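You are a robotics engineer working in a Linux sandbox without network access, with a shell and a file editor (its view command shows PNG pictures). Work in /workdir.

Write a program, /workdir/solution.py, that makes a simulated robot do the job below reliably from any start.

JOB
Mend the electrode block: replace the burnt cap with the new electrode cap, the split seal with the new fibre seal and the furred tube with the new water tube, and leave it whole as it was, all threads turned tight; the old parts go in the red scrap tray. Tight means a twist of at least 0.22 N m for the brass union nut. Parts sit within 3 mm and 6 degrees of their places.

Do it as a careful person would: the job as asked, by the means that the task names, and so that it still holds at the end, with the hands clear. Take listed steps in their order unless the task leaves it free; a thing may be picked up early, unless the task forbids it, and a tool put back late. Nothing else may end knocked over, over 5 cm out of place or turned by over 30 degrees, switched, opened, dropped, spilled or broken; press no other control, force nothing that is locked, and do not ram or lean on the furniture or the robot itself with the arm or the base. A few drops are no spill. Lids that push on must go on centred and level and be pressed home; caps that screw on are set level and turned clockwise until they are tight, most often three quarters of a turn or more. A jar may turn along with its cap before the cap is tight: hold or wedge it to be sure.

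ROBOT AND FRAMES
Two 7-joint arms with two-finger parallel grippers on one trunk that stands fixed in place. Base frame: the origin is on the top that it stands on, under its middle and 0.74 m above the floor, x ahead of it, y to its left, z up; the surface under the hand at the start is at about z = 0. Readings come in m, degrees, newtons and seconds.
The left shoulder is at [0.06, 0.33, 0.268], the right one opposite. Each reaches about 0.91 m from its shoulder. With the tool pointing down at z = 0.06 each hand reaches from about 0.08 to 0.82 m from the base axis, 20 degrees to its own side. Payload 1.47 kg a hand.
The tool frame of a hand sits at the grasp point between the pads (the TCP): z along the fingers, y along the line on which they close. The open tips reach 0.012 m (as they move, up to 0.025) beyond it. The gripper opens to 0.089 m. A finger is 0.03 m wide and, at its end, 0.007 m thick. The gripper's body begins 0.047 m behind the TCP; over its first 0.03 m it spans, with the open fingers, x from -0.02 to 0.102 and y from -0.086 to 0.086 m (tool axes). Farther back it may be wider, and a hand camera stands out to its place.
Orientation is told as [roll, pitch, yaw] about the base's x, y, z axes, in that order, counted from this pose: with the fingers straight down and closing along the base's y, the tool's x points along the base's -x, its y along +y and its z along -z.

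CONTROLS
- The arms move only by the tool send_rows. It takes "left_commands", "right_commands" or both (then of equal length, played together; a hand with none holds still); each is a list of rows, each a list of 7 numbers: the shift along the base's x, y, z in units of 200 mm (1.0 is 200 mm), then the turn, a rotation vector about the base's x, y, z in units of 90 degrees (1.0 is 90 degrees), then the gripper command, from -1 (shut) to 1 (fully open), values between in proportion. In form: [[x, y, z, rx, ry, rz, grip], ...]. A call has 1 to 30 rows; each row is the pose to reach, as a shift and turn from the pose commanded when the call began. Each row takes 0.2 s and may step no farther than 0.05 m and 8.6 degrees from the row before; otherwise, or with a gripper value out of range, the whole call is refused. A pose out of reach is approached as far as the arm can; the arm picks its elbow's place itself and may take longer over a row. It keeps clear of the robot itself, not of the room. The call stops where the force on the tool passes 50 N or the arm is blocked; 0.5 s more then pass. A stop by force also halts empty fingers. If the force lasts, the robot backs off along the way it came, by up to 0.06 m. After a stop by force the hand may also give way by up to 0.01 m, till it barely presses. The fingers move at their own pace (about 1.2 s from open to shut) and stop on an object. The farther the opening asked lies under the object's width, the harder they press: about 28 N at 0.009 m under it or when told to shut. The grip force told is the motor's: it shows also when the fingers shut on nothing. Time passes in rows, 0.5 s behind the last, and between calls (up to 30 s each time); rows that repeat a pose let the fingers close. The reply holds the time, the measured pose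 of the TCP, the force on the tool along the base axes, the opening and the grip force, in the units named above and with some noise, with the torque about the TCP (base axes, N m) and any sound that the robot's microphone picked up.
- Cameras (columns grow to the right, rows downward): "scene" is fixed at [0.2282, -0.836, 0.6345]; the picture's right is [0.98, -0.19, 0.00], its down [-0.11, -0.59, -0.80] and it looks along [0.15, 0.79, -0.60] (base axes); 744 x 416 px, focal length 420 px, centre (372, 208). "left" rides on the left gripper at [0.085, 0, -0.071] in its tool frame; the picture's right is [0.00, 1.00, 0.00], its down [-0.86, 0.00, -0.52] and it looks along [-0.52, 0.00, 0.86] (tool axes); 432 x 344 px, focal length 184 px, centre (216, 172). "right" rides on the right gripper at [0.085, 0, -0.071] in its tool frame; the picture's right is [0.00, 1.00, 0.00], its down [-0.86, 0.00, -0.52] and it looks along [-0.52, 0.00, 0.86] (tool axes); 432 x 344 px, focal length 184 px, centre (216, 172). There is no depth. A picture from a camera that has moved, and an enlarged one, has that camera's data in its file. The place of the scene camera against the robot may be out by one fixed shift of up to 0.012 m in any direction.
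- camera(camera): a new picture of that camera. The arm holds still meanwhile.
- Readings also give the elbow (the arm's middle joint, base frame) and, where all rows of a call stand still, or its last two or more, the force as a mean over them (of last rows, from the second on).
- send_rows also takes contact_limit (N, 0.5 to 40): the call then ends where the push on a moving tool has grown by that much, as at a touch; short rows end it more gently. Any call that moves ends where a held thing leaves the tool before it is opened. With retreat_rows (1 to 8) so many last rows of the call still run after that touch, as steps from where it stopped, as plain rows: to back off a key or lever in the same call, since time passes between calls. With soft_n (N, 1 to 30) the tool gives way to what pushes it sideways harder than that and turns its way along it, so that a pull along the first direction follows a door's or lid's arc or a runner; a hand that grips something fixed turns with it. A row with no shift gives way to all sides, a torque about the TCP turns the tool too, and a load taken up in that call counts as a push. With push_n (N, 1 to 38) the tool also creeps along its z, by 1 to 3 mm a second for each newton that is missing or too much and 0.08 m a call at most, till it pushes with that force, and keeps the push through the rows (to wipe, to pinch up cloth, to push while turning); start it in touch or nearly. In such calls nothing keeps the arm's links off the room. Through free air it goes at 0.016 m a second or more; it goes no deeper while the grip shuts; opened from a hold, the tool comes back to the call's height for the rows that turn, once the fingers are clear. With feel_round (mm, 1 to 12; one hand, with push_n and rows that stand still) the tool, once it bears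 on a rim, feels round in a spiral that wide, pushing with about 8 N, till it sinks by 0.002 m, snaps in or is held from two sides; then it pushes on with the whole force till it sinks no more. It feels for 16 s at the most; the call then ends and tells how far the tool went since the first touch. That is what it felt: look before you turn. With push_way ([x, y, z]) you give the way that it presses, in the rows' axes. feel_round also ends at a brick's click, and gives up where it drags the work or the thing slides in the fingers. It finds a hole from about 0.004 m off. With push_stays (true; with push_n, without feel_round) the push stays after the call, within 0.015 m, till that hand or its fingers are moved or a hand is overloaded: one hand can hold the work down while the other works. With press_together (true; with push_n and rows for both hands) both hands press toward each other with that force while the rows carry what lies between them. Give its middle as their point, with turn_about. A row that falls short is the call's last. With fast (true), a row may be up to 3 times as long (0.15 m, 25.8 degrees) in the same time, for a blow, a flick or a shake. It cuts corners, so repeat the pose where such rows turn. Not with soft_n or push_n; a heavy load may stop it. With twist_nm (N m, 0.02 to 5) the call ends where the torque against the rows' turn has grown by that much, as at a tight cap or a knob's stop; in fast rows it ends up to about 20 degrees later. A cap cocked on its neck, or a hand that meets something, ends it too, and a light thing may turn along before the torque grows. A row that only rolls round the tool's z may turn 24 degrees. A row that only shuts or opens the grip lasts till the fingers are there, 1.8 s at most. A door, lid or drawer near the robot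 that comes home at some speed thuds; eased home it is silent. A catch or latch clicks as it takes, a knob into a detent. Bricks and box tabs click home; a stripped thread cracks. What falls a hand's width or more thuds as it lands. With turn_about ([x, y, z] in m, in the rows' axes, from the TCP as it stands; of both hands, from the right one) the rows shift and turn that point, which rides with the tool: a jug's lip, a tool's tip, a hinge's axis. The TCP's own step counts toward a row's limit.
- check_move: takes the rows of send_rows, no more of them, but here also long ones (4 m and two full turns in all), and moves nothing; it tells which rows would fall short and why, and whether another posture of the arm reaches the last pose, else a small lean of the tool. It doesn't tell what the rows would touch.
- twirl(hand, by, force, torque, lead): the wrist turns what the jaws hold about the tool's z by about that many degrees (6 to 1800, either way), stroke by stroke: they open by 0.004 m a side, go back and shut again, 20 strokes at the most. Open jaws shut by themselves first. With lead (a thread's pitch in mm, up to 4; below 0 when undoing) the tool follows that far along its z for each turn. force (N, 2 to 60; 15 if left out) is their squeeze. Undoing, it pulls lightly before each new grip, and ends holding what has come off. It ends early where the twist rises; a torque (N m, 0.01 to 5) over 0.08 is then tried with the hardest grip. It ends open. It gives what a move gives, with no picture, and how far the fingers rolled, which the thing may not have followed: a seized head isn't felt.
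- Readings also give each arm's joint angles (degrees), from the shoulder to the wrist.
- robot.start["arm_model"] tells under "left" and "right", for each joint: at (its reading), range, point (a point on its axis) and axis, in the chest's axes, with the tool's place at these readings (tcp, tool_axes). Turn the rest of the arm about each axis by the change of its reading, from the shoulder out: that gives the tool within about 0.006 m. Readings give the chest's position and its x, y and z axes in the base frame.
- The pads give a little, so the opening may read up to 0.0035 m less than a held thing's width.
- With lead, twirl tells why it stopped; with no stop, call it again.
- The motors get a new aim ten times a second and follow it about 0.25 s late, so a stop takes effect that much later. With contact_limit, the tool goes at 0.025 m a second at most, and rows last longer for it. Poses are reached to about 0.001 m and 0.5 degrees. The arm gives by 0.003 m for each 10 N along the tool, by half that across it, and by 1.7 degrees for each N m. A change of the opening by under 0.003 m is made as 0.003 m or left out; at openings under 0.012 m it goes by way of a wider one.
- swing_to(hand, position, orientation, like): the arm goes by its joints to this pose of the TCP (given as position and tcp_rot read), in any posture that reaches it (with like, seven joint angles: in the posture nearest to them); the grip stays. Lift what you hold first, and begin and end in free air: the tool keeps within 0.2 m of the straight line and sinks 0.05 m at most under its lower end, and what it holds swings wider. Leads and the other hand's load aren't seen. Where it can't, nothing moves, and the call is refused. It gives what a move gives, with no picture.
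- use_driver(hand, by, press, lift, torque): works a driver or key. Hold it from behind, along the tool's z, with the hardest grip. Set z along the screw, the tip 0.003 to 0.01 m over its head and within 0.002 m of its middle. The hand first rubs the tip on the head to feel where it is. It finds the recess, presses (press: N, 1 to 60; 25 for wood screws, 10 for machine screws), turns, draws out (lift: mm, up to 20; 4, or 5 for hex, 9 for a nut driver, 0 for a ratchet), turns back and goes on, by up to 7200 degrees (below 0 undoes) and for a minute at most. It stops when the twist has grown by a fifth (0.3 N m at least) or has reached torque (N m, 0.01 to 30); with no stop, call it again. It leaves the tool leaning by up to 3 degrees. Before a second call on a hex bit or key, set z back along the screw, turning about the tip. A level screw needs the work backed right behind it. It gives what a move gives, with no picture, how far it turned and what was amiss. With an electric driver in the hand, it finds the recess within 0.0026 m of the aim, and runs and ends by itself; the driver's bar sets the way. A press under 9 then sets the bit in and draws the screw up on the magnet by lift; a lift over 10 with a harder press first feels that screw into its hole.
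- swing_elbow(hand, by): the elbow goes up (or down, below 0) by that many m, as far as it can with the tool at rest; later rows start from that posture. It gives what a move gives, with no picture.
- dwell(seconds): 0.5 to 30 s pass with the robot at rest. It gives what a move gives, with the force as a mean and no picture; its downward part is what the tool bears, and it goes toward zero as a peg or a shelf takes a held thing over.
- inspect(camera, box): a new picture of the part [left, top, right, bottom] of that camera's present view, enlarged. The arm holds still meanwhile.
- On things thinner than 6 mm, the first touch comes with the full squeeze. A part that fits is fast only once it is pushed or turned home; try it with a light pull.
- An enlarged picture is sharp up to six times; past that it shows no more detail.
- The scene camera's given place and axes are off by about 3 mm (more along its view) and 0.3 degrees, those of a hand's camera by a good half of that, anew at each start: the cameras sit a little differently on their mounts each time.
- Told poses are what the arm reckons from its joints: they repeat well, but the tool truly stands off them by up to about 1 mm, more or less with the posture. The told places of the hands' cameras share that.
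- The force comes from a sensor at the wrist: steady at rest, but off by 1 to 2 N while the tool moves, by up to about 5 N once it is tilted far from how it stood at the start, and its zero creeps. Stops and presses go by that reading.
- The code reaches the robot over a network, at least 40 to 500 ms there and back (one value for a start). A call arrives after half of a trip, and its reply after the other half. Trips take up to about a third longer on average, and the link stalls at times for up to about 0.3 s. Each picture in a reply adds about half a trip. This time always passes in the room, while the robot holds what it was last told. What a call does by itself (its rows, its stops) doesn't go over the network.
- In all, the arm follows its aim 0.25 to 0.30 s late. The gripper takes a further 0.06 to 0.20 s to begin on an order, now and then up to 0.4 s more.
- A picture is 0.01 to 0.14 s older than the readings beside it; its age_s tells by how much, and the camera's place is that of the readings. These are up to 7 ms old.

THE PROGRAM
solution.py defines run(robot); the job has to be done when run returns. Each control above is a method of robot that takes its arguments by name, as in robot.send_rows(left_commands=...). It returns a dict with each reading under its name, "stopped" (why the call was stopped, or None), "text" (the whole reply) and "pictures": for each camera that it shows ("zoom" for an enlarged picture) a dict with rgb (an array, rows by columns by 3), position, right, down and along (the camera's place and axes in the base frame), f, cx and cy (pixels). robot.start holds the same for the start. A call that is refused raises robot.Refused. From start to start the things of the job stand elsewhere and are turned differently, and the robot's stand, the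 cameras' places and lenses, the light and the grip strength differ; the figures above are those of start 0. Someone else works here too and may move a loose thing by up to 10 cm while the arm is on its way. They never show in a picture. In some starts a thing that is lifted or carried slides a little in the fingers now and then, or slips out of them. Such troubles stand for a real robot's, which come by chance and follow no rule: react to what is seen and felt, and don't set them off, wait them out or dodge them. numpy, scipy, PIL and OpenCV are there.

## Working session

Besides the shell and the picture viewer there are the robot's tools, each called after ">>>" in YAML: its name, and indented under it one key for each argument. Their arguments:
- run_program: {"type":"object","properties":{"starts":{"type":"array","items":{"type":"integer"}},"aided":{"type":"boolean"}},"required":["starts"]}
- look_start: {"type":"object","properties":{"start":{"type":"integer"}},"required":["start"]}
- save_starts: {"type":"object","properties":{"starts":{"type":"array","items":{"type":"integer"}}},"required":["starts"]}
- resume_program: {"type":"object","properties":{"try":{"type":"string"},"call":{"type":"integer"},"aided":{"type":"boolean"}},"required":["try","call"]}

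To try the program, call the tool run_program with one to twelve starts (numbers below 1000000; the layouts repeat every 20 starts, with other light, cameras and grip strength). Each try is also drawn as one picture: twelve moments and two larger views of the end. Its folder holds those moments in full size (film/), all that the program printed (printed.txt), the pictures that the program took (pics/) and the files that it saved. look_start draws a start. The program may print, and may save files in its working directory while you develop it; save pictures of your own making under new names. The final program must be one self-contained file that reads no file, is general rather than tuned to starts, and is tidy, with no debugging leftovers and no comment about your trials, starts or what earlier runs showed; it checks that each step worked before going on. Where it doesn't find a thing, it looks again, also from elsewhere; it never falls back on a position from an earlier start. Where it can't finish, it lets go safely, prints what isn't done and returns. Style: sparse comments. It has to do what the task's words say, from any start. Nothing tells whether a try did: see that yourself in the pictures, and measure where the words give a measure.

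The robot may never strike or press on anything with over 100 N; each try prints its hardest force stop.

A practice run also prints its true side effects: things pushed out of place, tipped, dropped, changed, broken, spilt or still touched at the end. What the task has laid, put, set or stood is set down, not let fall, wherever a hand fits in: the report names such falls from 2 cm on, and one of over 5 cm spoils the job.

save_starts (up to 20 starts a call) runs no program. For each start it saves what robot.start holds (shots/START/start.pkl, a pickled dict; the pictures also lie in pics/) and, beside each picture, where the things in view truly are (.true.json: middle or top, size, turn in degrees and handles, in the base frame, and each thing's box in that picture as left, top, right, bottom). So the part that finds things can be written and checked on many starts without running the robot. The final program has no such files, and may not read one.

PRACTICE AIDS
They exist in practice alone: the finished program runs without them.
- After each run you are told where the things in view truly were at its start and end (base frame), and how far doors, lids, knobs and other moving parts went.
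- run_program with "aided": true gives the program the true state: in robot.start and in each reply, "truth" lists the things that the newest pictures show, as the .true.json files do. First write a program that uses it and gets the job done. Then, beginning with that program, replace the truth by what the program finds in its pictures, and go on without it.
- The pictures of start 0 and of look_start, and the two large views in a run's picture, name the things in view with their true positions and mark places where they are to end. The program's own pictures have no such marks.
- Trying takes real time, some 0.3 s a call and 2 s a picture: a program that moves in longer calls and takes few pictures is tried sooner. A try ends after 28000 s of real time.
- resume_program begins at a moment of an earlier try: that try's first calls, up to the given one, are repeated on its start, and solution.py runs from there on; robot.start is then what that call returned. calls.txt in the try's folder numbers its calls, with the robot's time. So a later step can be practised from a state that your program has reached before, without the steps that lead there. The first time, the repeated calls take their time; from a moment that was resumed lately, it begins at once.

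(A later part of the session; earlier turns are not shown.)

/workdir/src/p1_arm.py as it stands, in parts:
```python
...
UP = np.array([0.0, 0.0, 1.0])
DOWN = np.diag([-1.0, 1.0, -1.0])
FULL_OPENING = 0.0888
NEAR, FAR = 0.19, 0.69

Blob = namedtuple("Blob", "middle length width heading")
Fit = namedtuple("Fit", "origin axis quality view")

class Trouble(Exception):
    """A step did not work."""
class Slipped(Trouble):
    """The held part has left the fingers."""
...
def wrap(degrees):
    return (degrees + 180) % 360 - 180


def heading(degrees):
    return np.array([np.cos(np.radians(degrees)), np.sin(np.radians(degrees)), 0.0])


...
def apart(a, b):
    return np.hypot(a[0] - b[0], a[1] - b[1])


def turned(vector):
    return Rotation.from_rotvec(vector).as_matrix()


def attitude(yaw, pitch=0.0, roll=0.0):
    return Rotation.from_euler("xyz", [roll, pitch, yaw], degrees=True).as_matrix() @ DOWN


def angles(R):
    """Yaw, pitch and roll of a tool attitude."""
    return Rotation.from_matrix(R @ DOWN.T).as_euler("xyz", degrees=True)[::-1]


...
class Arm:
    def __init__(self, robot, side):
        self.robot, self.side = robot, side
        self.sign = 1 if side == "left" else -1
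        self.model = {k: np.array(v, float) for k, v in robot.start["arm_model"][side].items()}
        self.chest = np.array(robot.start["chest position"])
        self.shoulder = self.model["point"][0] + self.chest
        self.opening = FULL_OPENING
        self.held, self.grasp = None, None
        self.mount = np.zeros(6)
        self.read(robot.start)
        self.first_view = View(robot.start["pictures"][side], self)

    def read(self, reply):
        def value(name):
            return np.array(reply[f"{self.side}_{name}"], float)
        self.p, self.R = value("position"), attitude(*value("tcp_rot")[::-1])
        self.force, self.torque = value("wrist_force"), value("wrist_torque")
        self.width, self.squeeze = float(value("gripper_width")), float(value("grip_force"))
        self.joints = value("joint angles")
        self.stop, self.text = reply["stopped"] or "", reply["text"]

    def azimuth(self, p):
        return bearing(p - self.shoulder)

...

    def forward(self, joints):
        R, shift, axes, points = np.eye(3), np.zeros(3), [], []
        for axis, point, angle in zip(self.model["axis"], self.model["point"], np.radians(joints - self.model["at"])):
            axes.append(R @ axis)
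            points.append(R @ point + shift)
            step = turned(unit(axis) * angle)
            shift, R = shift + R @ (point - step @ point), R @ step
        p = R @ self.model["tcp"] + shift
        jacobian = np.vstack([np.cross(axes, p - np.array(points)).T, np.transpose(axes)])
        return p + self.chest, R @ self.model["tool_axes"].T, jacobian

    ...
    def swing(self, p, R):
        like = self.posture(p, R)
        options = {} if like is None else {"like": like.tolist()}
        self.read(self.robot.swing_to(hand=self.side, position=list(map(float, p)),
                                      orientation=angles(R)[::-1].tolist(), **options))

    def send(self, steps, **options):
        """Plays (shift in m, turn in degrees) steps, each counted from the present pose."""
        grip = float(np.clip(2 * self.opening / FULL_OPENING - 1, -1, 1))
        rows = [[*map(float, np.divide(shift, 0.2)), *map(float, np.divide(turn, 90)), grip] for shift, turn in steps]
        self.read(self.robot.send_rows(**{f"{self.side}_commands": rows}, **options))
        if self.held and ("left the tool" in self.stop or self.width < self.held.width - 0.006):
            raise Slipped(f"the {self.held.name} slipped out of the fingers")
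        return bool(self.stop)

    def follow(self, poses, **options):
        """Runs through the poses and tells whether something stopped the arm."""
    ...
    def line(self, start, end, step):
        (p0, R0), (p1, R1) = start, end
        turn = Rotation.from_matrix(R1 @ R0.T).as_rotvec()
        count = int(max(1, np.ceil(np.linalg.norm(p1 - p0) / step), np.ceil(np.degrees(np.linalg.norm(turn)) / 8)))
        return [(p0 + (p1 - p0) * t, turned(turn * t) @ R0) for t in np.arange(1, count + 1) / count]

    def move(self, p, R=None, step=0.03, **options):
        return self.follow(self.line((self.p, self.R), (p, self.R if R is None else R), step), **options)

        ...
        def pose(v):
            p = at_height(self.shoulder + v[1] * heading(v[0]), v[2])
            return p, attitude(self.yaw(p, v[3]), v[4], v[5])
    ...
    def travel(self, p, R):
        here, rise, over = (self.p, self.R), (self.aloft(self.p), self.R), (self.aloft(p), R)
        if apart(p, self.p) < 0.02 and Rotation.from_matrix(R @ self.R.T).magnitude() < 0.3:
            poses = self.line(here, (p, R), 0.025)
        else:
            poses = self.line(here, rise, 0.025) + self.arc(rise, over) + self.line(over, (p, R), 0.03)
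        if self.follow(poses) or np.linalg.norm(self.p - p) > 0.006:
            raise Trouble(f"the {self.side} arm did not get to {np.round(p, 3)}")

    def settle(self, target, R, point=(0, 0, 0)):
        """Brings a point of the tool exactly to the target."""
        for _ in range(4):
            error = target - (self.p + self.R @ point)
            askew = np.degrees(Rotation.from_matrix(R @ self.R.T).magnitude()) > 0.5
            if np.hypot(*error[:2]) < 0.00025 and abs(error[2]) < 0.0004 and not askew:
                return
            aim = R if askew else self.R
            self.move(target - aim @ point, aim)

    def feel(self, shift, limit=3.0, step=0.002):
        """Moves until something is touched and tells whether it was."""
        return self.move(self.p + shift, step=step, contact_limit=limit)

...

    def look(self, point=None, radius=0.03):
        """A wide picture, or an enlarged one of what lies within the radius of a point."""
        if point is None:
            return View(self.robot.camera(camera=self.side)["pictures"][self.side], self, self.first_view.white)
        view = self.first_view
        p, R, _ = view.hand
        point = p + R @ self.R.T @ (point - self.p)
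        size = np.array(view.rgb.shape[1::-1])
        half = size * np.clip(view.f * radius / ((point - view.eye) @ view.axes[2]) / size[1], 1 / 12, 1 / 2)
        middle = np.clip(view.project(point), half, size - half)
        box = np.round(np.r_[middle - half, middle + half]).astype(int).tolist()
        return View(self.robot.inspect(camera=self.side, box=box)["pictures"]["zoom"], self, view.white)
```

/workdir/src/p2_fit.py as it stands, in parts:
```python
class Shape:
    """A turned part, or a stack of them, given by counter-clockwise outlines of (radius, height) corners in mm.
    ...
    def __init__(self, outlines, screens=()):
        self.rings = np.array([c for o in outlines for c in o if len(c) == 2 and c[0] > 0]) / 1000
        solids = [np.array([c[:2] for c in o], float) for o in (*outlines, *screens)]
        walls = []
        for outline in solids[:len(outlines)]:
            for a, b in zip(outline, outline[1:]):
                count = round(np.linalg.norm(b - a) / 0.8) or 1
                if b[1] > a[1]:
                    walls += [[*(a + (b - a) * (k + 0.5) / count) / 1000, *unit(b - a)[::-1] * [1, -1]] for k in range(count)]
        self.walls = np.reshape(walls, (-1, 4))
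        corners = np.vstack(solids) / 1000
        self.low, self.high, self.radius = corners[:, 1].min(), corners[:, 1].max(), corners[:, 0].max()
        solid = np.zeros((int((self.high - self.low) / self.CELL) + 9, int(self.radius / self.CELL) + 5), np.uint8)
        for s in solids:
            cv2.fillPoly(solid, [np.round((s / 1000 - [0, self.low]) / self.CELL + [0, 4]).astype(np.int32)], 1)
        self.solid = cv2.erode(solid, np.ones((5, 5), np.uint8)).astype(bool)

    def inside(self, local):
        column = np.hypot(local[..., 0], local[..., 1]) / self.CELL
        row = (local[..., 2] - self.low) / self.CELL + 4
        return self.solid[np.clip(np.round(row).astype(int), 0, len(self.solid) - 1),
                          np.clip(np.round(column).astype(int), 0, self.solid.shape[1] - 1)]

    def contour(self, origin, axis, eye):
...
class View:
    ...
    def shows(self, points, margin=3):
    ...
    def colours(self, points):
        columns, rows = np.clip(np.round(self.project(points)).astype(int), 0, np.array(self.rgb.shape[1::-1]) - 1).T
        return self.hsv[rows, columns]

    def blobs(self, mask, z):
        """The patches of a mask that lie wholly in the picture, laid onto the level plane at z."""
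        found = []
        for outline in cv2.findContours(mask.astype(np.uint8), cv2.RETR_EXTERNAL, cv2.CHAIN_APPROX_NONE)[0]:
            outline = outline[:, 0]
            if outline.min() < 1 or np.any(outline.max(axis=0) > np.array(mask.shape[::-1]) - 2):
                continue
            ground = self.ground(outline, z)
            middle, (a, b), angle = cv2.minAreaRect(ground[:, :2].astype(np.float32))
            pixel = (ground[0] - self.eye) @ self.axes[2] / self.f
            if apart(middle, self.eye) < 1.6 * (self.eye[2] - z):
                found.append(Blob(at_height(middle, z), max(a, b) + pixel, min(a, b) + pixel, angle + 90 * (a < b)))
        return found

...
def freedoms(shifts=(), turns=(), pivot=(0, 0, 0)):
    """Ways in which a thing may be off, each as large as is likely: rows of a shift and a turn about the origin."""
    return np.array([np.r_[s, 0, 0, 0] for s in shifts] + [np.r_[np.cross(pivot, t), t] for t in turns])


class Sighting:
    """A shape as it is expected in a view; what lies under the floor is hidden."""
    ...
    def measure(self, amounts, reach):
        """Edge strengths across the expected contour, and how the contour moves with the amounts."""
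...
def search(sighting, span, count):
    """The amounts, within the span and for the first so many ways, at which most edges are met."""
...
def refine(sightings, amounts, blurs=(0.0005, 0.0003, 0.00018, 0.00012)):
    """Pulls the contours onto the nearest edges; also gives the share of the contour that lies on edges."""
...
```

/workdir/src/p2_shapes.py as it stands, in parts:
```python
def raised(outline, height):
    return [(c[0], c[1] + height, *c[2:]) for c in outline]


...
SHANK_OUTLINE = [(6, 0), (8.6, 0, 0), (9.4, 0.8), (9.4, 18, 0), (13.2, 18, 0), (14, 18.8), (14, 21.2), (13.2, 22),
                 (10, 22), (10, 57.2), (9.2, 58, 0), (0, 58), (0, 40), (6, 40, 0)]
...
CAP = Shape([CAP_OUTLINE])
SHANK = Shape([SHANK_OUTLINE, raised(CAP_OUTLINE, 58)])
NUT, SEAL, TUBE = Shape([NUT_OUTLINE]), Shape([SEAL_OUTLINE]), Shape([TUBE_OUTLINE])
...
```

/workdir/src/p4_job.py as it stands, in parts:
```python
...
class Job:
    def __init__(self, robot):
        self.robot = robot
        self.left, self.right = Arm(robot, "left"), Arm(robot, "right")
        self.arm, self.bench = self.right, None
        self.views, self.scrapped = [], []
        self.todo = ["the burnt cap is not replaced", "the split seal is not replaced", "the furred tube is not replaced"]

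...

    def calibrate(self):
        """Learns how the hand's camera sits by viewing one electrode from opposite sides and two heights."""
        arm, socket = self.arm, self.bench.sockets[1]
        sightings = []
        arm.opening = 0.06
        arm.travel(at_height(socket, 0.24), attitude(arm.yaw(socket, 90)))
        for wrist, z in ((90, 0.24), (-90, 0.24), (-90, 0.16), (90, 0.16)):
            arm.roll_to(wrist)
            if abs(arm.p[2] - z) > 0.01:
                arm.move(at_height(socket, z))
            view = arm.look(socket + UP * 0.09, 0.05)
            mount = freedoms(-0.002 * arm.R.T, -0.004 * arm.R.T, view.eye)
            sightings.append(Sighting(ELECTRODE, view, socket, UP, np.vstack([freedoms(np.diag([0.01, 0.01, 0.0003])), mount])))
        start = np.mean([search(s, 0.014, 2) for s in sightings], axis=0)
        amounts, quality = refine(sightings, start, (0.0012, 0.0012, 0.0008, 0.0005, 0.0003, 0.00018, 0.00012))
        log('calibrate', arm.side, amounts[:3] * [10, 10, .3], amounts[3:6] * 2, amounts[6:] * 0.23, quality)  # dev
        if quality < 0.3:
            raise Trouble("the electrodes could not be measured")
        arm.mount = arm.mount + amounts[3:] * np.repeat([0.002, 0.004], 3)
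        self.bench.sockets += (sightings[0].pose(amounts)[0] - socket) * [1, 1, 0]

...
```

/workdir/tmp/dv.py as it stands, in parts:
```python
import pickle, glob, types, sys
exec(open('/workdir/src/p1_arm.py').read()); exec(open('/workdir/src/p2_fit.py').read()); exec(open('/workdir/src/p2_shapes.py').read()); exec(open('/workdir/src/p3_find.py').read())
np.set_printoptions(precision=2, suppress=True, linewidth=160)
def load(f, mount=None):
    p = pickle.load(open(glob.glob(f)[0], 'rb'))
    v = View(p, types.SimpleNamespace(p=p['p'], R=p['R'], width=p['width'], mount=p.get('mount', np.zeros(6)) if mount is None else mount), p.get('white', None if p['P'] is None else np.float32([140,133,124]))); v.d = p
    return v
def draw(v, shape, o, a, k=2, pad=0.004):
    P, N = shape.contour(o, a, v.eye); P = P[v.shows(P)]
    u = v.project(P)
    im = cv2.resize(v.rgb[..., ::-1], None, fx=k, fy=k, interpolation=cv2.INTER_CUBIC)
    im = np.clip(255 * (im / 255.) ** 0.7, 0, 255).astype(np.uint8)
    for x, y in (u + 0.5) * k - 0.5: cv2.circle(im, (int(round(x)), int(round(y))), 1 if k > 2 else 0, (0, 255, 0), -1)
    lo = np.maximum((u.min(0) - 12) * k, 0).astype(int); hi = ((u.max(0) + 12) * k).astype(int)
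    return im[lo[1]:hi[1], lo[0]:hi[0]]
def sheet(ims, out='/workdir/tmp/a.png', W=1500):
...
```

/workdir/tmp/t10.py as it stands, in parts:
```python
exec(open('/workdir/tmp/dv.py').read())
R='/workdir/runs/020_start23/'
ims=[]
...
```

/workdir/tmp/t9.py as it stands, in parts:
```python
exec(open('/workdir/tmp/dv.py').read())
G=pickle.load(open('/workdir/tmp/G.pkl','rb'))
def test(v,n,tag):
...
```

View /workdir/tmp/a.png

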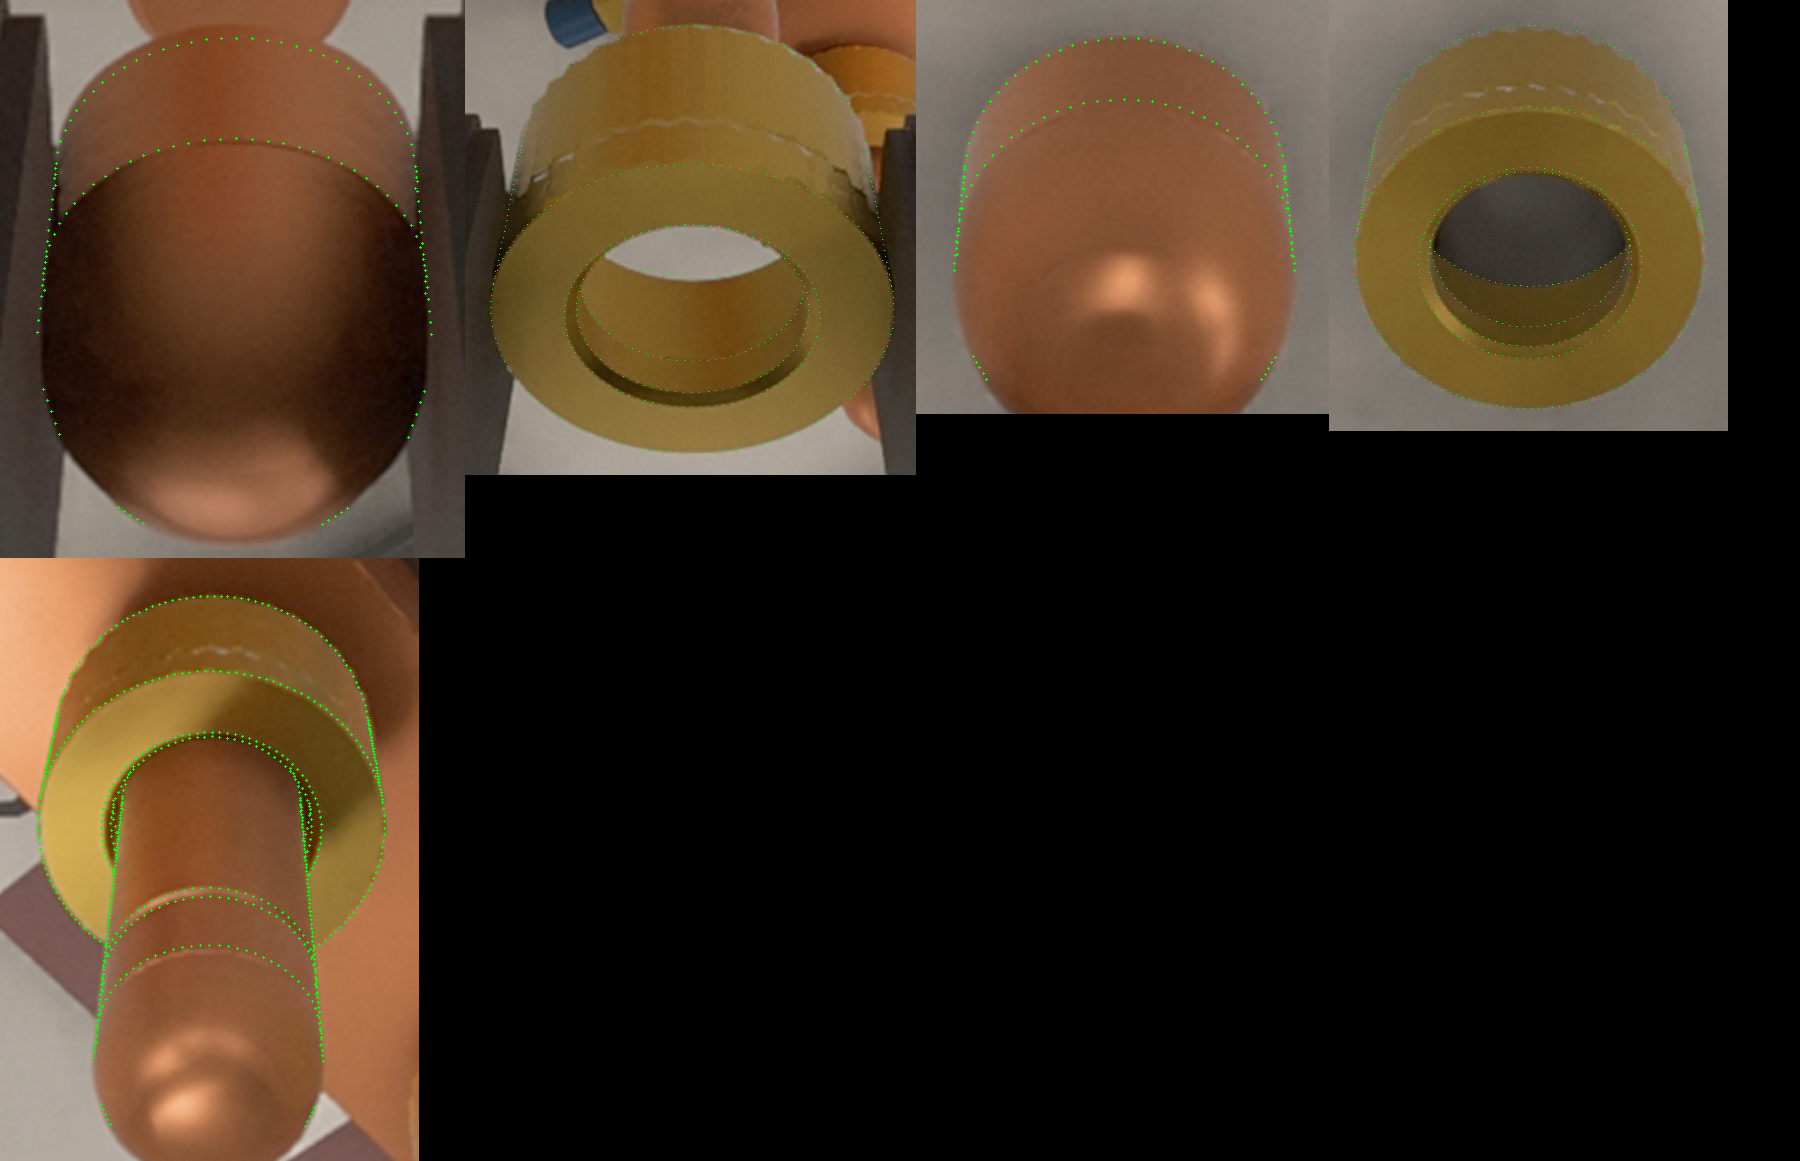

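```bash
cd /workdir && cat > tmp/t11.py <<'E'
exec(open('/workdir/tmp/dv.py').read())
import time
G=pickle.load(open('/workdir/tmp/G.pkl','rb'))
def cap_outline(P):
    t=np.radians(np.arange(0,91,2.0))
    dome=[(P['flat']+(P['ru']-P['flat'])*np.cos(a), P['h0']+(P['top']-P['h0'])*np.sin(a),0) for a in t]
    return [(7,0),(10-P['ch'],0,0),(10,P['ch']),(10,P['ring'],0),(P['ru'],P['ring']+.2),*dome,(0,P['top']),(0,9),(7,9,0)]
def nut_outline(P):
    return [(P['nb'],0),(P['n0'],0),(P['n0'],16,0),(P['nt'],22),(P['ni'],22),(P['nj'],P['nk']),(P['nj'],P['nl']),(P['nb'],P['nl'],0)]
P=dict(flat=2.,ru=9.85,h0=13.,top=22.,ch=.4,ring=9.,nb=16.,n0=18.8,nt=18.5,ni=12.,nj=11.,nk=21.,nl=17.)
def shapes(P):
    c,n=cap_outline(P),nut_outline(P)
    return dict(cap=Shape([c]),nut=Shape([n]),el=Shape([raised(n,54),raised(SHANK_OUTLINE,48),raised(c,106)],screens=[[(0,46),(15,46),(15,66),(0,66)]]))
runs=['017_start22','018_start21','018_start23','020_start23']
cal={}; items=[]
for r in runs:
    fs=sorted(glob.glob(f'/workdir/runs/{r}/0*.pkl'))
    for f in fs:
        d=pickle.load(open(f,'rb'))
        if d['name']=='calibrate': cal.setdefault((r,d['side']),[]).append(f)
        elif d['name']=='regard' and d['held'] in('new cap','burnt cap','nut') and not f.endswith('020_start23/052_regard.pkl') and d['p'][2]>0: items.append((r,f,'nut' if d['held']=='nut' else 'cap','hand'))
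        elif d['name']=='locate' and abs(d['P'][2]-.011)<.001: items.append((r,f,'nut' if d['width']>.045 else 'cap','table'))
print(len(cal),len(items))
def calibrate(S):
    M={}
    for k,fs in cal.items():
        vs=[load(f,np.zeros(6)) for f in fs]; o=vs[0].d['P']*[1,1,0]
        ss=[Sighting(S['el'],v,o,UP,np.vstack([freedoms(np.diag([.01,.01,.0003])),freedoms(-.002*v.hand[1].T,-.004*v.hand[1].T,v.eye)])) for v in vs]
        am,q=refine(ss,np.mean([search(s,.014,2) for s in ss],axis=0),(0.0012,0.0012,0.0008,0.0005,0.0003,0.00018,0.00012))
        M[k]=am[3:]*np.repeat([.002,.004],3); print(k,ss[0].pose(am)[0]*1000,am[3:6]*2,am[6:]*.23,round(q,2))
    return M
def prepare(S,M):
    out=[]
    for r,f,kind,how in items:
        d=pickle.load(open(f,'rb')); v=load(f,M[r,d['side']]); p,Rr,_=v.hand
        if how=='hand':
            o=d['P']+Rr[:,2]*.011; a=-Rr[:,2]; w=freedoms([.001*Rr[:,0],.001*Rr[:,1],.0005*Rr[:,2]],[.01*Rr[:,1]],o)
            if abs(Rr[2,2])<.99 : continue
        else: o=d['P']*[1,1,0]; a=UP; w=freedoms(np.diag([.003,.003,.0003]))
        s=Sighting(S[kind],v,o,a,w); am,q=refine([s],search(s,.003,2)); out.append([kind,s,am,q,f,how])
    return out
def score(S,data,kind):
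    tot=0
    for k,s,am,*_ in data:
        if k!=kind: continue
        s.shape=S[kind]; a,q=refine([s],am,(0.00018,))
        st,off,_=s.measure(a,0.00009); e=st[:,1]; tot+=np.mean(e/(e+.06))-0.002*a@a
    return tot
S=shapes(P)
for it in range(2):
    M=calibrate(S); data=prepare(S,M)
    for k in P:
        kind='nut' if k[0]=='n' else 'cap'
        if k=='top': continue
        st={'flat':.7,'h0':.6,'ring':.2,'ch':.2,'nl':.4,'nb':.2}.get(k,.1)
        best=score(S,data,kind)
        for sg in (1,-1):
            moved=False
            for _ in range(6):
                Q=dict(P); Q[k]+=sg*st
                if Q[k]<0: break
                T=shapes(Q); sc=score(T,data,kind)
                if sc>best: best,P,S,moved=sc,Q,T,True
                else: break
            if moved: break
    print({k:round(v,2) for k,v in P.items()},flush=True)
M=calibrate(S); data=prepare(S,M)
for k,s,am,q,f,how in data: print(f[14:],k,how,np.round(am,2),round(q,2))
sheet([draw(s.view,S[k],*s.pose(am),k=2) for k,s,am,q,f,how in data[-14::2]],W=1500)
E
timeout 560 python tmp/t11.py
```

```text
8 32
('017_start22', 'right') [399.78  32.71  -3.72] [-0.91 -1.19 -3.78] [-0.01  0.1   0.02] 0.54
('017_start22', 'left') [400.17  33.09  -0.02] [ 0.6  -1.08 -0.14] [ 0.15  0.09 -0.01] 0.56
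('018_start21', 'right') [401.04  85.52  -0.15] [-1.8   1.1  -0.23] [-0.11  0.06 -0.04] 0.63
('018_start21', 'left') [403.92  87.76   3.78] [-2.65 -0.21  3.91] [ 0.05 -0.14 -0.01] 0.6
('018_start23', 'right') [402.67  35.61   2.65] [-1.53  1.78  2.61] [ 0.04 -0.01 -0.04] 0.6
('018_start23', 'left') [401.15  37.16   2.25] [-2.38  0.81  2.16] [-0.02  0.02 -0.02] 0.58
('020_start23', 'right') [402.79  36.03   2.59] [-2.16  1.5   2.3 ] [-0.07  0.17 -0.02] 0.63
('020_start23', 'left') [401.17  37.13   2.03] [-2.23  0.95  1.97] [ 0.04  0.01 -0.02] 0.57
{'flat': 2.0, 'ru': 9.75, 'h0': 13.0, 'top': 22.0, 'ch': 0.2, 'ring': 8.8, 'nb': 16.4, 'n0': 18.9, 'nt': 18.7, 'ni': 11.8, 'nj': 10.8, 'nk': 20.8, 'nl': 17.0}
('017_start22', 'right') [399.75  32.85  -3.96] [-0.68 -1.25 -3.98] [-0.02  0.08  0.02] 0.56
('017_start22', 'left') [400.15  33.08  -0.6 ] [ 1.29 -1.1  -0.52] [ 0.15 -0.03 -0.02] 0.62
('018_start21', 'right') [400.97  85.61  -0.51] [-1.44  1.06 -0.5 ] [-0.12  0.   -0.05] 0.68
('018_start21', 'left') [403.92  87.6    3.71] [-2.89 -0.13  3.7 ] [ 0.08 -0.05 -0.02] 0.65
('018_start23', 'right') [402.68  35.73   2.11] [-0.88  1.75  2.23] [ 0.02 -0.11 -0.04] 0.65
('018_start23', 'left') [401.16  37.16   1.39] [-1.31  0.81  1.59] [-0.02 -0.16 -0.02] 0.66
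('020_start23', 'right') [402.74  36.19   2.19] [-1.8   1.46  1.96] [-0.09  0.13 -0.02] 0.68
('020_start23', 'left') [401.18  37.1    1.4 ] [-1.6   0.95  1.49] [ 0.04 -0.09 -0.03] 0.62
{'flat': 2.7, 'ru': 9.75, 'h0': 13.0, 'top': 22.0, 'ch': 0.0, 'ring': 8.8, 'nb': 16.2, 'n0': 19.0, 'nt': 18.6, 'ni': 11.8, 'nj': 10.8, 'nk': 20.8, 'nl': 17.0}
('017_start22', 'right') [399.59  32.91  -4.  ] [-0.83 -1.22 -4.09] [-0.    0.13  0.01] 0.56
('017_start22', 'left') [400.06  32.95  -0.49] [ 0.93 -1.06 -0.55] [ 0.16  0.06 -0.02] 0.59
('018_start21', 'right') [400.89  85.67  -0.68] [-1.37  1.06 -0.69] [-0.12  0.01 -0.05] 0.68
('018_start21', 'left') [403.88  87.52   3.35] [-2.33 -0.09  3.49] [ 0.09 -0.15 -0.02] 0.64
('018_start23', 'right') [402.57  35.81   2.11] [-1.06  1.77  2.14] [ 0.03 -0.05 -0.04] 0.66
('018_start23', 'left') [401.05  37.01   1.51] [-1.64  0.82  1.58] [-0.02 -0.07 -0.02] 0.62
('020_start23', 'right') [402.61  36.27   2.03] [-1.84  1.48  1.76] [-0.08  0.16 -0.01] 0.69
('020_start23', 'left') [401.19  37.11   1.55] [-1.62  0.99  1.63] [ 0.05 -0.09 -0.02] 0.6
017_start22/010_regard.pkl cap hand [-0.35  0.04 -0.02 -0.11] 0.93
017_start22/012_regard.pkl cap hand [-0.11  0.36  0.59 -0.39] 0.92
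017_start22/020_locate.pkl cap table [-0.34 -0.15 -0.4 ] 0.84
017_start22/027_regard.pkl nut hand [-0.12 -0.2   0.35 -0.31] 0.64
017_start22/028_regard.pkl nut hand [-0.23  0.93  0.63 -0.21] 0.86
018_start21/010_regard.pkl cap hand [-0.13 -0.1  -0.35  0.01] 0.93
018_start21/012_regard.pkl cap hand [ 0.21 -1.    0.17 -0.2 ] 0.98
018_start21/020_locate.pkl cap table [-0.07 -0.06 -0.13] 0.74
018_start21/021_regard.pkl cap hand [ 0.01  0.38  0.29 -0.01] 0.94
018_start21/022_regard.pkl cap hand [ 0.28  0.04  0.12 -0.12] 0.93
018_start21/027_regard.pkl nut hand [ 0.29  1.16 -0.71 -0.66] 0.64
018_start21/028_regard.pkl nut hand [-0.72  0.82 -0.95 -0.74] 0.86
018_start23/010_regard.pkl cap hand [-0.06  0.5  -0.33  0.08] 0.89
018_start23/012_regard.pkl cap hand [ 0.33  0.79 -1.14 -0.03] 0.96
018_start23/020_locate.pkl cap table [ 0.31 -0.24  0.05] 0.78
018_start23/021_regard.pkl cap hand [ 0.14 -0.37  0.24 -0.1 ] 0.91
018_start23/022_regard.pkl cap hand [ 0.02 -0.52  0.68 -0.18] 0.9
018_start23/027_regard.pkl nut hand [-0.75 -0.22  0.83  0.74] 0.64
018_start23/028_regard.pkl nut hand [-0.14  0.17  0.74  0.79] 0.92
020_start23/010_regard.pkl cap hand [-0.28  0.29  0.1   0.07] 0.92
020_start23/012_regard.pkl cap hand [-0.65 -0.45  0.36 -0.16] 0.96
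020_start23/020_locate.pkl cap table [ 0.07 -0.08  0.09] 0.8
020_start23/021_regard.pkl cap hand [-0.01 -0.57  0.09 -0.11] 0.89
020_start23/022_regard.pkl cap hand [ 0.04 -0.04  0.47 -0.15] 0.95
020_start23/027_regard.pkl nut hand [-0.38 -0.1   2.05 -0.29] 0.67
020_start23/028_regard.pkl nut hand [-0.18 -0.82  2.79 -0.18] 0.88
020_start23/044_locate.pkl nut table [-0.21  0.25 -1.39] 0.7
020_start23/045_regard.pkl nut hand [ 0.2  -0.47  0.08  0.24] 0.83
020_start23/046_regard.pkl nut hand [ 0.33 -0.28  1.11 -0.3 ] 0.85
020_start23/051_regard.pkl nut hand [-0.68 -0.03  1.16 -0.26] 0.63
```

```bash
cd /workdir && tail -8 runs/018_start21/printed.txt | cut -c1-400; grep -h "grip " runs/01[6-8]*/printed.txt | cut -c1-80 | head -20; sed -n 275,300p runs/020_start23/calls.txt | tr '\n' ';'; python - <<'E'
import pickle,numpy as np
G=pickle.load(open('/workdir/tmp/G.pkl','rb'))
print(type(G)); 
for k in (list(G)[:2] if isinstance(G,dict) else range(2)): print(k,G[k])
E
```

```text
[242s c148 p30] regard shank nominal [ 0.23 -0.   59.82] [-0.3  0. ] seen [-0.1  -0.4  60.99] [-0.77  0.31] q 0.6 w 0.0196
[247s c153 p30] insert shank True [-0.24 -0.07  0.74] [ 0.2 -0.4  0.2]
[259s c158 p31] locate right [399.19  85.58  61.84] off [-4.49 -1.71 -0.16] [0. 0.] q 0.7
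[269s c169 p31] grip split seal 0.0292 9.7
[269s c170 p32] regard split seal nominal [-0.42 -0.   26.57] [-0.1  0. ] seen [-0.74 -0.63 26.06] [ 0.61 -0.13] q 0.68 w 0.0292
[272s c172 p32] send_rows ['heard: thud', 'stopped in row 5 (right hand): the held thing left the tool; the commanded pose is now the measured one']
Stopped: the split seal slipped out of the fingers; the split seal is not replaced; the furred tube is not replaced.
[272s c172 p32] [0.41 0.   0.19] 0.0248 clock: 272.0
[66s c31 p9] grip burnt cap 0.02 27.9
[119s c67 p20] grip new cap 0.0196 28.4
[237s c144 p28] grip shank 0.0196 28.2
[269s c169 p31] grip split seal 0.0292 9.7
[82s c35 p9] grip burnt cap 0.0195 27.6
[150s c70 p20] grip new cap 0.0201 27.6
[309s c158 p28] grip shank 0.0201 27.8
[350s c183 p31] grip split seal 0.0257 1.9
275 504.1 s inspect;276 509.6 s send_rows;277 510.7 s send_rows;278 511.8 s send_rows;279 513.0 s send_rows;280 519.0 s send_rows;281 520.6 s send_rows;282 522.1 s send_rows;283 523.2 s send_rows;284 524.3 s send_rows;285 525.4 s send_rows;286 526.5 s send_rows;287 528.5 s send_rows;288 533.4 s send_rows;289 534.8 s send_rows;290 538.5 s send_rows;291 539.7 s send_rows;292 540.8 s send_rows;293 541.9 s send_rows;294 543.0 s send_rows;295 545.9 s send_rows;296 551.6 s send_rows;297 553.9 s send_rows;298 557.5 s send_rows;299 558.7 s send_rows;300 559.8 s send_rows;<class 'dict'>
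0 {'fibre seal': (array([0.266, 0.318, 0.028]), -116.0), 'water tube': (array([0.35 , 0.211, 0.032]), -116.0), 'electrode cap': (array([0.211, 0.051, 0.011]), -7.0), 'burnt cap': (array([0.35 , 0.005, 0.117]), -90.0), 'scrap tray': (array([ 0.257, -0.368,  0.004]), -117.0)}
1 {'fibre seal': (array([0.225, 0.451, 0.028]), -104.0), 'water tube': (array([0.328, 0.362, 0.032]), -104.0), 'electrode cap': (array([ 0.508, -0.042,  0.011]), 115.0), 'burnt cap': (array([0.4  , 0.155, 0.117]), -90.0), 'scrap tray': (array([ 0.367, -0.247,  0.004]), -109.0)}
```

```bash
cd /workdir && cp src/p4_job.py tmp/p4_old.py && python - <<'E'
import re
s=open('src/p1_arm.py').read()
s=s.replace('''        self.mount = np.zeros(6)
        self.read(robot.start)''','''        self.mount, self.sounds = np.zeros(6), []
        self.read(robot.start)''')
s=s.replace('''        self.joints = value("joint angles")
        self.stop, self.text = reply["stopped"] or "", reply["text"]
''','''        self.joints, self.elbow = value("joint angles"), value("elbow")
        self.stop = reply["stopped"] or ""
        self.sounds += [line for line in reply["text"].splitlines() if line.startswith("heard")]

    def call(self, control, **arguments):
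        try:
            self.read(getattr(self.robot, control)(**arguments))
        except self.robot.Refused as refusal:
            raise Trouble(f"the {self.side} arm refused a move ({refusal})") from None
        if self.held and ("left the tool" in self.stop or self.squeeze < 2 or self.width < self.held.width - 0.006):
            part, self.held = self.held, None
            raise Slipped(f"the {part.name} slipped out of the fingers")
''')
s=s.replace('''        self.read(self.robot.swing_to(hand=self.side, position=list(map(float, p)),
                                      orientation=angles(R)[::-1].tolist(), **options))
''','''        self.call("swing_to", hand=self.side, position=p.tolist(), orientation=angles(R)[::-1].tolist(), **options)
''')
s=s.replace('''        self.read(self.robot.send_rows(**{f"{self.side}_commands": rows}, **options))
        if self.held and ("left the tool" in self.stop or self.width < self.held.width - 0.006):
            raise Slipped(f"the {self.held.name} slipped out of the fingers")
''','''        self.call("send_rows", **{f"{self.side}_commands": rows}, **options)
''')
s=s.replace('''    def forward(self, joints):''','''    def twisted(self):
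        """Whether the elbow has wandered far to one side."""
        return abs((self.elbow - self.shoulder) @ heading(self.azimuth(self.p) + 90)) > 0.17

    def forward(self, joints):''')
s=s.replace('''        if self.follow(poses) or np.linalg.norm(self.p - p) > 0.006:
            raise Trouble(f"the {self.side} arm did not get to {np.round(p, 3)}")

    def settle(self, target, R, point=(0, 0, 0)):
        """Brings a point of the tool exactly to the target."""
        for _ in range(4):
            error = target - (self.p + self.R @ point)
            askew = np.degrees(Rotation.from_matrix(R @ self.R.T).magnitude()) > 0.5
            if np.hypot(*error[:2]) < 0.00025 and abs(error[2]) < 0.0004 and not askew:
                return
            aim = R if askew else self.R
            self.move(target - aim @ point, aim)
''','''        if self.follow(poses) or np.linalg.norm(self.p - p) > 0.006 or self.askew(R) > 3:
            raise Trouble(f"the {self.side} arm did not get to {np.round(p, 3)}")

    def askew(self, R):
        return np.degrees(Rotation.from_matrix(R @ self.R.T).magnitude())

    def settle(self, target, R, point=(0, 0, 0), within=0.0005):
        """Brings a point of the tool exactly to the target."""
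        for _ in range(4):
            aim = R if self.askew(R) > 0.7 else self.R
            if aim is self.R and np.abs(target - self.p - aim @ point).max() < within:
                return
            self.move(target - aim @ point, aim)
''')
s=s.replace("apart(p, self.p) < 0.02 and Rotation.from_matrix(R @ self.R.T).magnitude() < 0.3","apart(p, self.p) < 0.02 and self.askew(R) < 17")
s=s[:s.index('    def feel(self')]+'''    def feel(self, shift, limit=3.0, step=0.003):
        """Moves until something is touched and tells whether it was."""
        return self.move(self.p + shift, step=step, contact_limit=limit)

    def press(self, force, rows=8, **options):
        self.send([STILL] * rows, push_n=force, push_way=[0, 0, -1], **options)

    def roll(self, degrees, rise=0.0, opening=None, **options):
        """Turns the tool about its own axis, counter-clockwise seen from above, once the jaws are set."""
        count, back = int(abs(degrees) / 23) + 1, -self.R[:, 2]
        steps = [(back * rise * t, back * degrees * t) for t in np.arange(1, count + 1) / count]
        if opening is not None:
            self.opening, steps = opening, [STILL] + steps
        return self.send(steps, **options)

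    def roll_to(self, wrist, **options):
        return self.roll(self.sign * (wrist - self.joints[6]), **options)

    def jaws(self, opening):
        self.opening = opening
        self.send([STILL])

'''+s[s.index('    def look(self'):]
s=s.replace('''FULL_OPENING = 0.0888
''','''STILL = np.zeros(3), np.zeros(3)
FULL_OPENING = 0.0888
''')
s=s.replace('''def attitude(yaw''','''def aligning(a, b):
    """The least turn that takes one direction into another."""
    normal = np.cross(a, b)
    return turned(normal * np.arctan2(np.linalg.norm(normal), a @ b) / max(np.linalg.norm(normal), 1e-9))


def attitude(yaw''')
s=s.replace('''Fit = namedtuple("Fit", "origin axis quality view")''','''Fit = namedtuple("Fit", "origin axis quality")''')
open('src/p1_arm.py','w').write(s)

s=open('src/p2_shapes.py').read()
s=re.sub(r'CAP_OUTLINE = .*\n', '''DOME = [(2.7 + 7.05 * np.cos(a), 13 + 9 * np.sin(a), 0) for a in np.radians(np.arange(0, 91, 2))]
CAP_OUTLINE = [(7, 0), (10, 0), (10, 8.8, 0), (9.75, 9), *DOME, (0, 22), (0, 9), (7, 9, 0)]
''', s, count=1)
s=re.sub(r'NUT_OUTLINE = .*\n', 'NUT_OUTLINE = [(16.2, 0), (19, 0), (19, 16, 0), (18.6, 22), (11.8, 22), (10.8, 20.8), (10.8, 17), (16.2, 17, 0)]\n', s, count=1)
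open('src/p2_shapes.py','w').write(s)

s=open('src/p2_fit.py').read()
s=s.replace('''        self.solid = cv2.erode(solid, np.ones((5, 5), np.uint8)).astype(bool)
''','''        self.solid = cv2.erode(solid, np.ones((5, 5), np.uint8)).astype(bool)
        cloud = np.random.default_rng(0).uniform([-self.radius, -self.radius, self.low], [self.radius, self.radius, self.high], (1500, 3))
        self.cloud = cloud[self.inside(cloud)]

    def body(self, origin, axis):
        """Points all through the part."""
        return origin + self.cloud @ aligning(UP, axis + [1e-6, 0, 0]).T
''')
s=s.replace('''    def blobs(self''','''    def share(self, colour, points):
        """How many of the points that can be seen have this colour."""
        points = points[self.shows(points)]
        return colour(self.colours(points)).mean() if len(points) else 0.0

    def blobs(self''')
open('src/p2_fit.py','w').write(s)
E
cat > tmp/t12.py <<'E'
exec(open('/workdir/tmp/dv.py').read())
def show(f,shape,o,floor=-1):
    v=load('/workdir/runs/'+f); P=shape.body(np.array(o),UP); P=P[v.shows(P)&(P[:,2]>floor)]; c=v.colours(P); c[:,0]=wrap(c[:,0])
    print(f,len(P),'H',np.percentile(c[:,0],[10,50,90]).round(),'S',np.percentile(c[:,1],[10,50,90]),'V',np.percentile(c[:,2],[10,50,90]))
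print('split'); show('020_start23/031*',SEAL,[.4009,.0354,.062]); show('018_start21/031*',SEAL,[.3992,.0856,.062])
print('blue'); show('020_start23/039*',SEAL,[.4008,.0346,.062]); show('020_start23/036*',SEAL,[.2438,.3596,.026])
print('tube'); show('020_start23/031*',TUBE,[.4009,.0354,.03],.066); show('018_start21/031*',TUBE,[.3992,.0856,.03],.066); show('020_start23/059*',TUBE,[.3796,.3555,.006],.019)
print('furred'); show('020_start23/055*',TUBE,[.4004,-.0343,.03],.066)
print('cap'); show('020_start23/020*',CAP,[.3085,-.0446,0]); show('020_start23/023*',CAP,[.4004,.0349,.106])
print('burnt'); show('020_start23/008*',CAP,[.4005,.1055,.106]); show('018_start21/008*',CAP,[.3992,.1556,.106]); show('017_start22/008*',CAP,[.400,.105,.106])
print('nut'); show('020_start23/044*',NUT,[.28,.0288,0]); show('020_start23/023*',NUT,[.4004,.0349,.054])
print('shank'); show('020_start23/040*',SHANK,[.4589,.3246,.006],.019)
E
python tmp/t12.py
```

```text
split
020_start23/031* 495 H [12. 15. 18.] S [0.3  0.47 0.52] V [0.31 0.5  0.64]
018_start21/031* 495 H [12. 14. 15.] S [0.24 0.45 0.48] V [0.36 0.51 0.65]
blue
020_start23/039* 495 H [-141. -141. -135.] S [0.58 0.78 0.8 ] V [0.69 0.94 1.13]
020_start23/036* 495 H [-141. -140. -139.] S [0.69 0.74 0.82] V [0.82 0.94 1.04]
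tube
020_start23/031* 160 H [-143.    8.   23.] S [0.02 0.04 0.06] V [0.44 0.89 1.11]
018_start21/031* 160 H [-112.   13.   27.] S [0.01 0.05 0.08] V [0.4  0.97 1.13]
020_start23/059* 438 H [-157. -142.   50.] S [0.01 0.02 0.04] V [0.7  0.79 0.89]
furred
020_start23/055* 160 H [35. 40. 43.] S [0.39 0.43 0.53] V [0.21 0.47 0.59]
cap
020_start23/020* 743 H [20. 21. 22.] S [0.61 0.68 0.74] V [0.67 0.86 1.09]
020_start23/023* 743 H [19. 21. 22.] S [0.6  0.68 0.74] V [0.78 0.89 1.15]
burnt
020_start23/008* 743 H [13. 17. 21.] S [0.31 0.4  0.49] V [0.23 0.32 0.36]
018_start21/008* 743 H [12. 15. 17.] S [0.3  0.36 0.41] V [0.26 0.34 0.39]
017_start22/008* 743 H [11. 14. 18.] S [0.29 0.35 0.4 ] V [0.27 0.35 0.41]
nut
020_start23/044* 367 H [39. 42. 43.] S [0.52 0.76 0.8 ] V [0.56 0.76 0.83]
020_start23/023* 367 H [20. 35. 42.] S [0.66 0.77 0.84] V [0.65 0.89 1.06]
shank
020_start23/040* 364 H [17. 20. 21.] S [0.55 0.64 0.7 ] V [0.76 0.82 1.  ]
```

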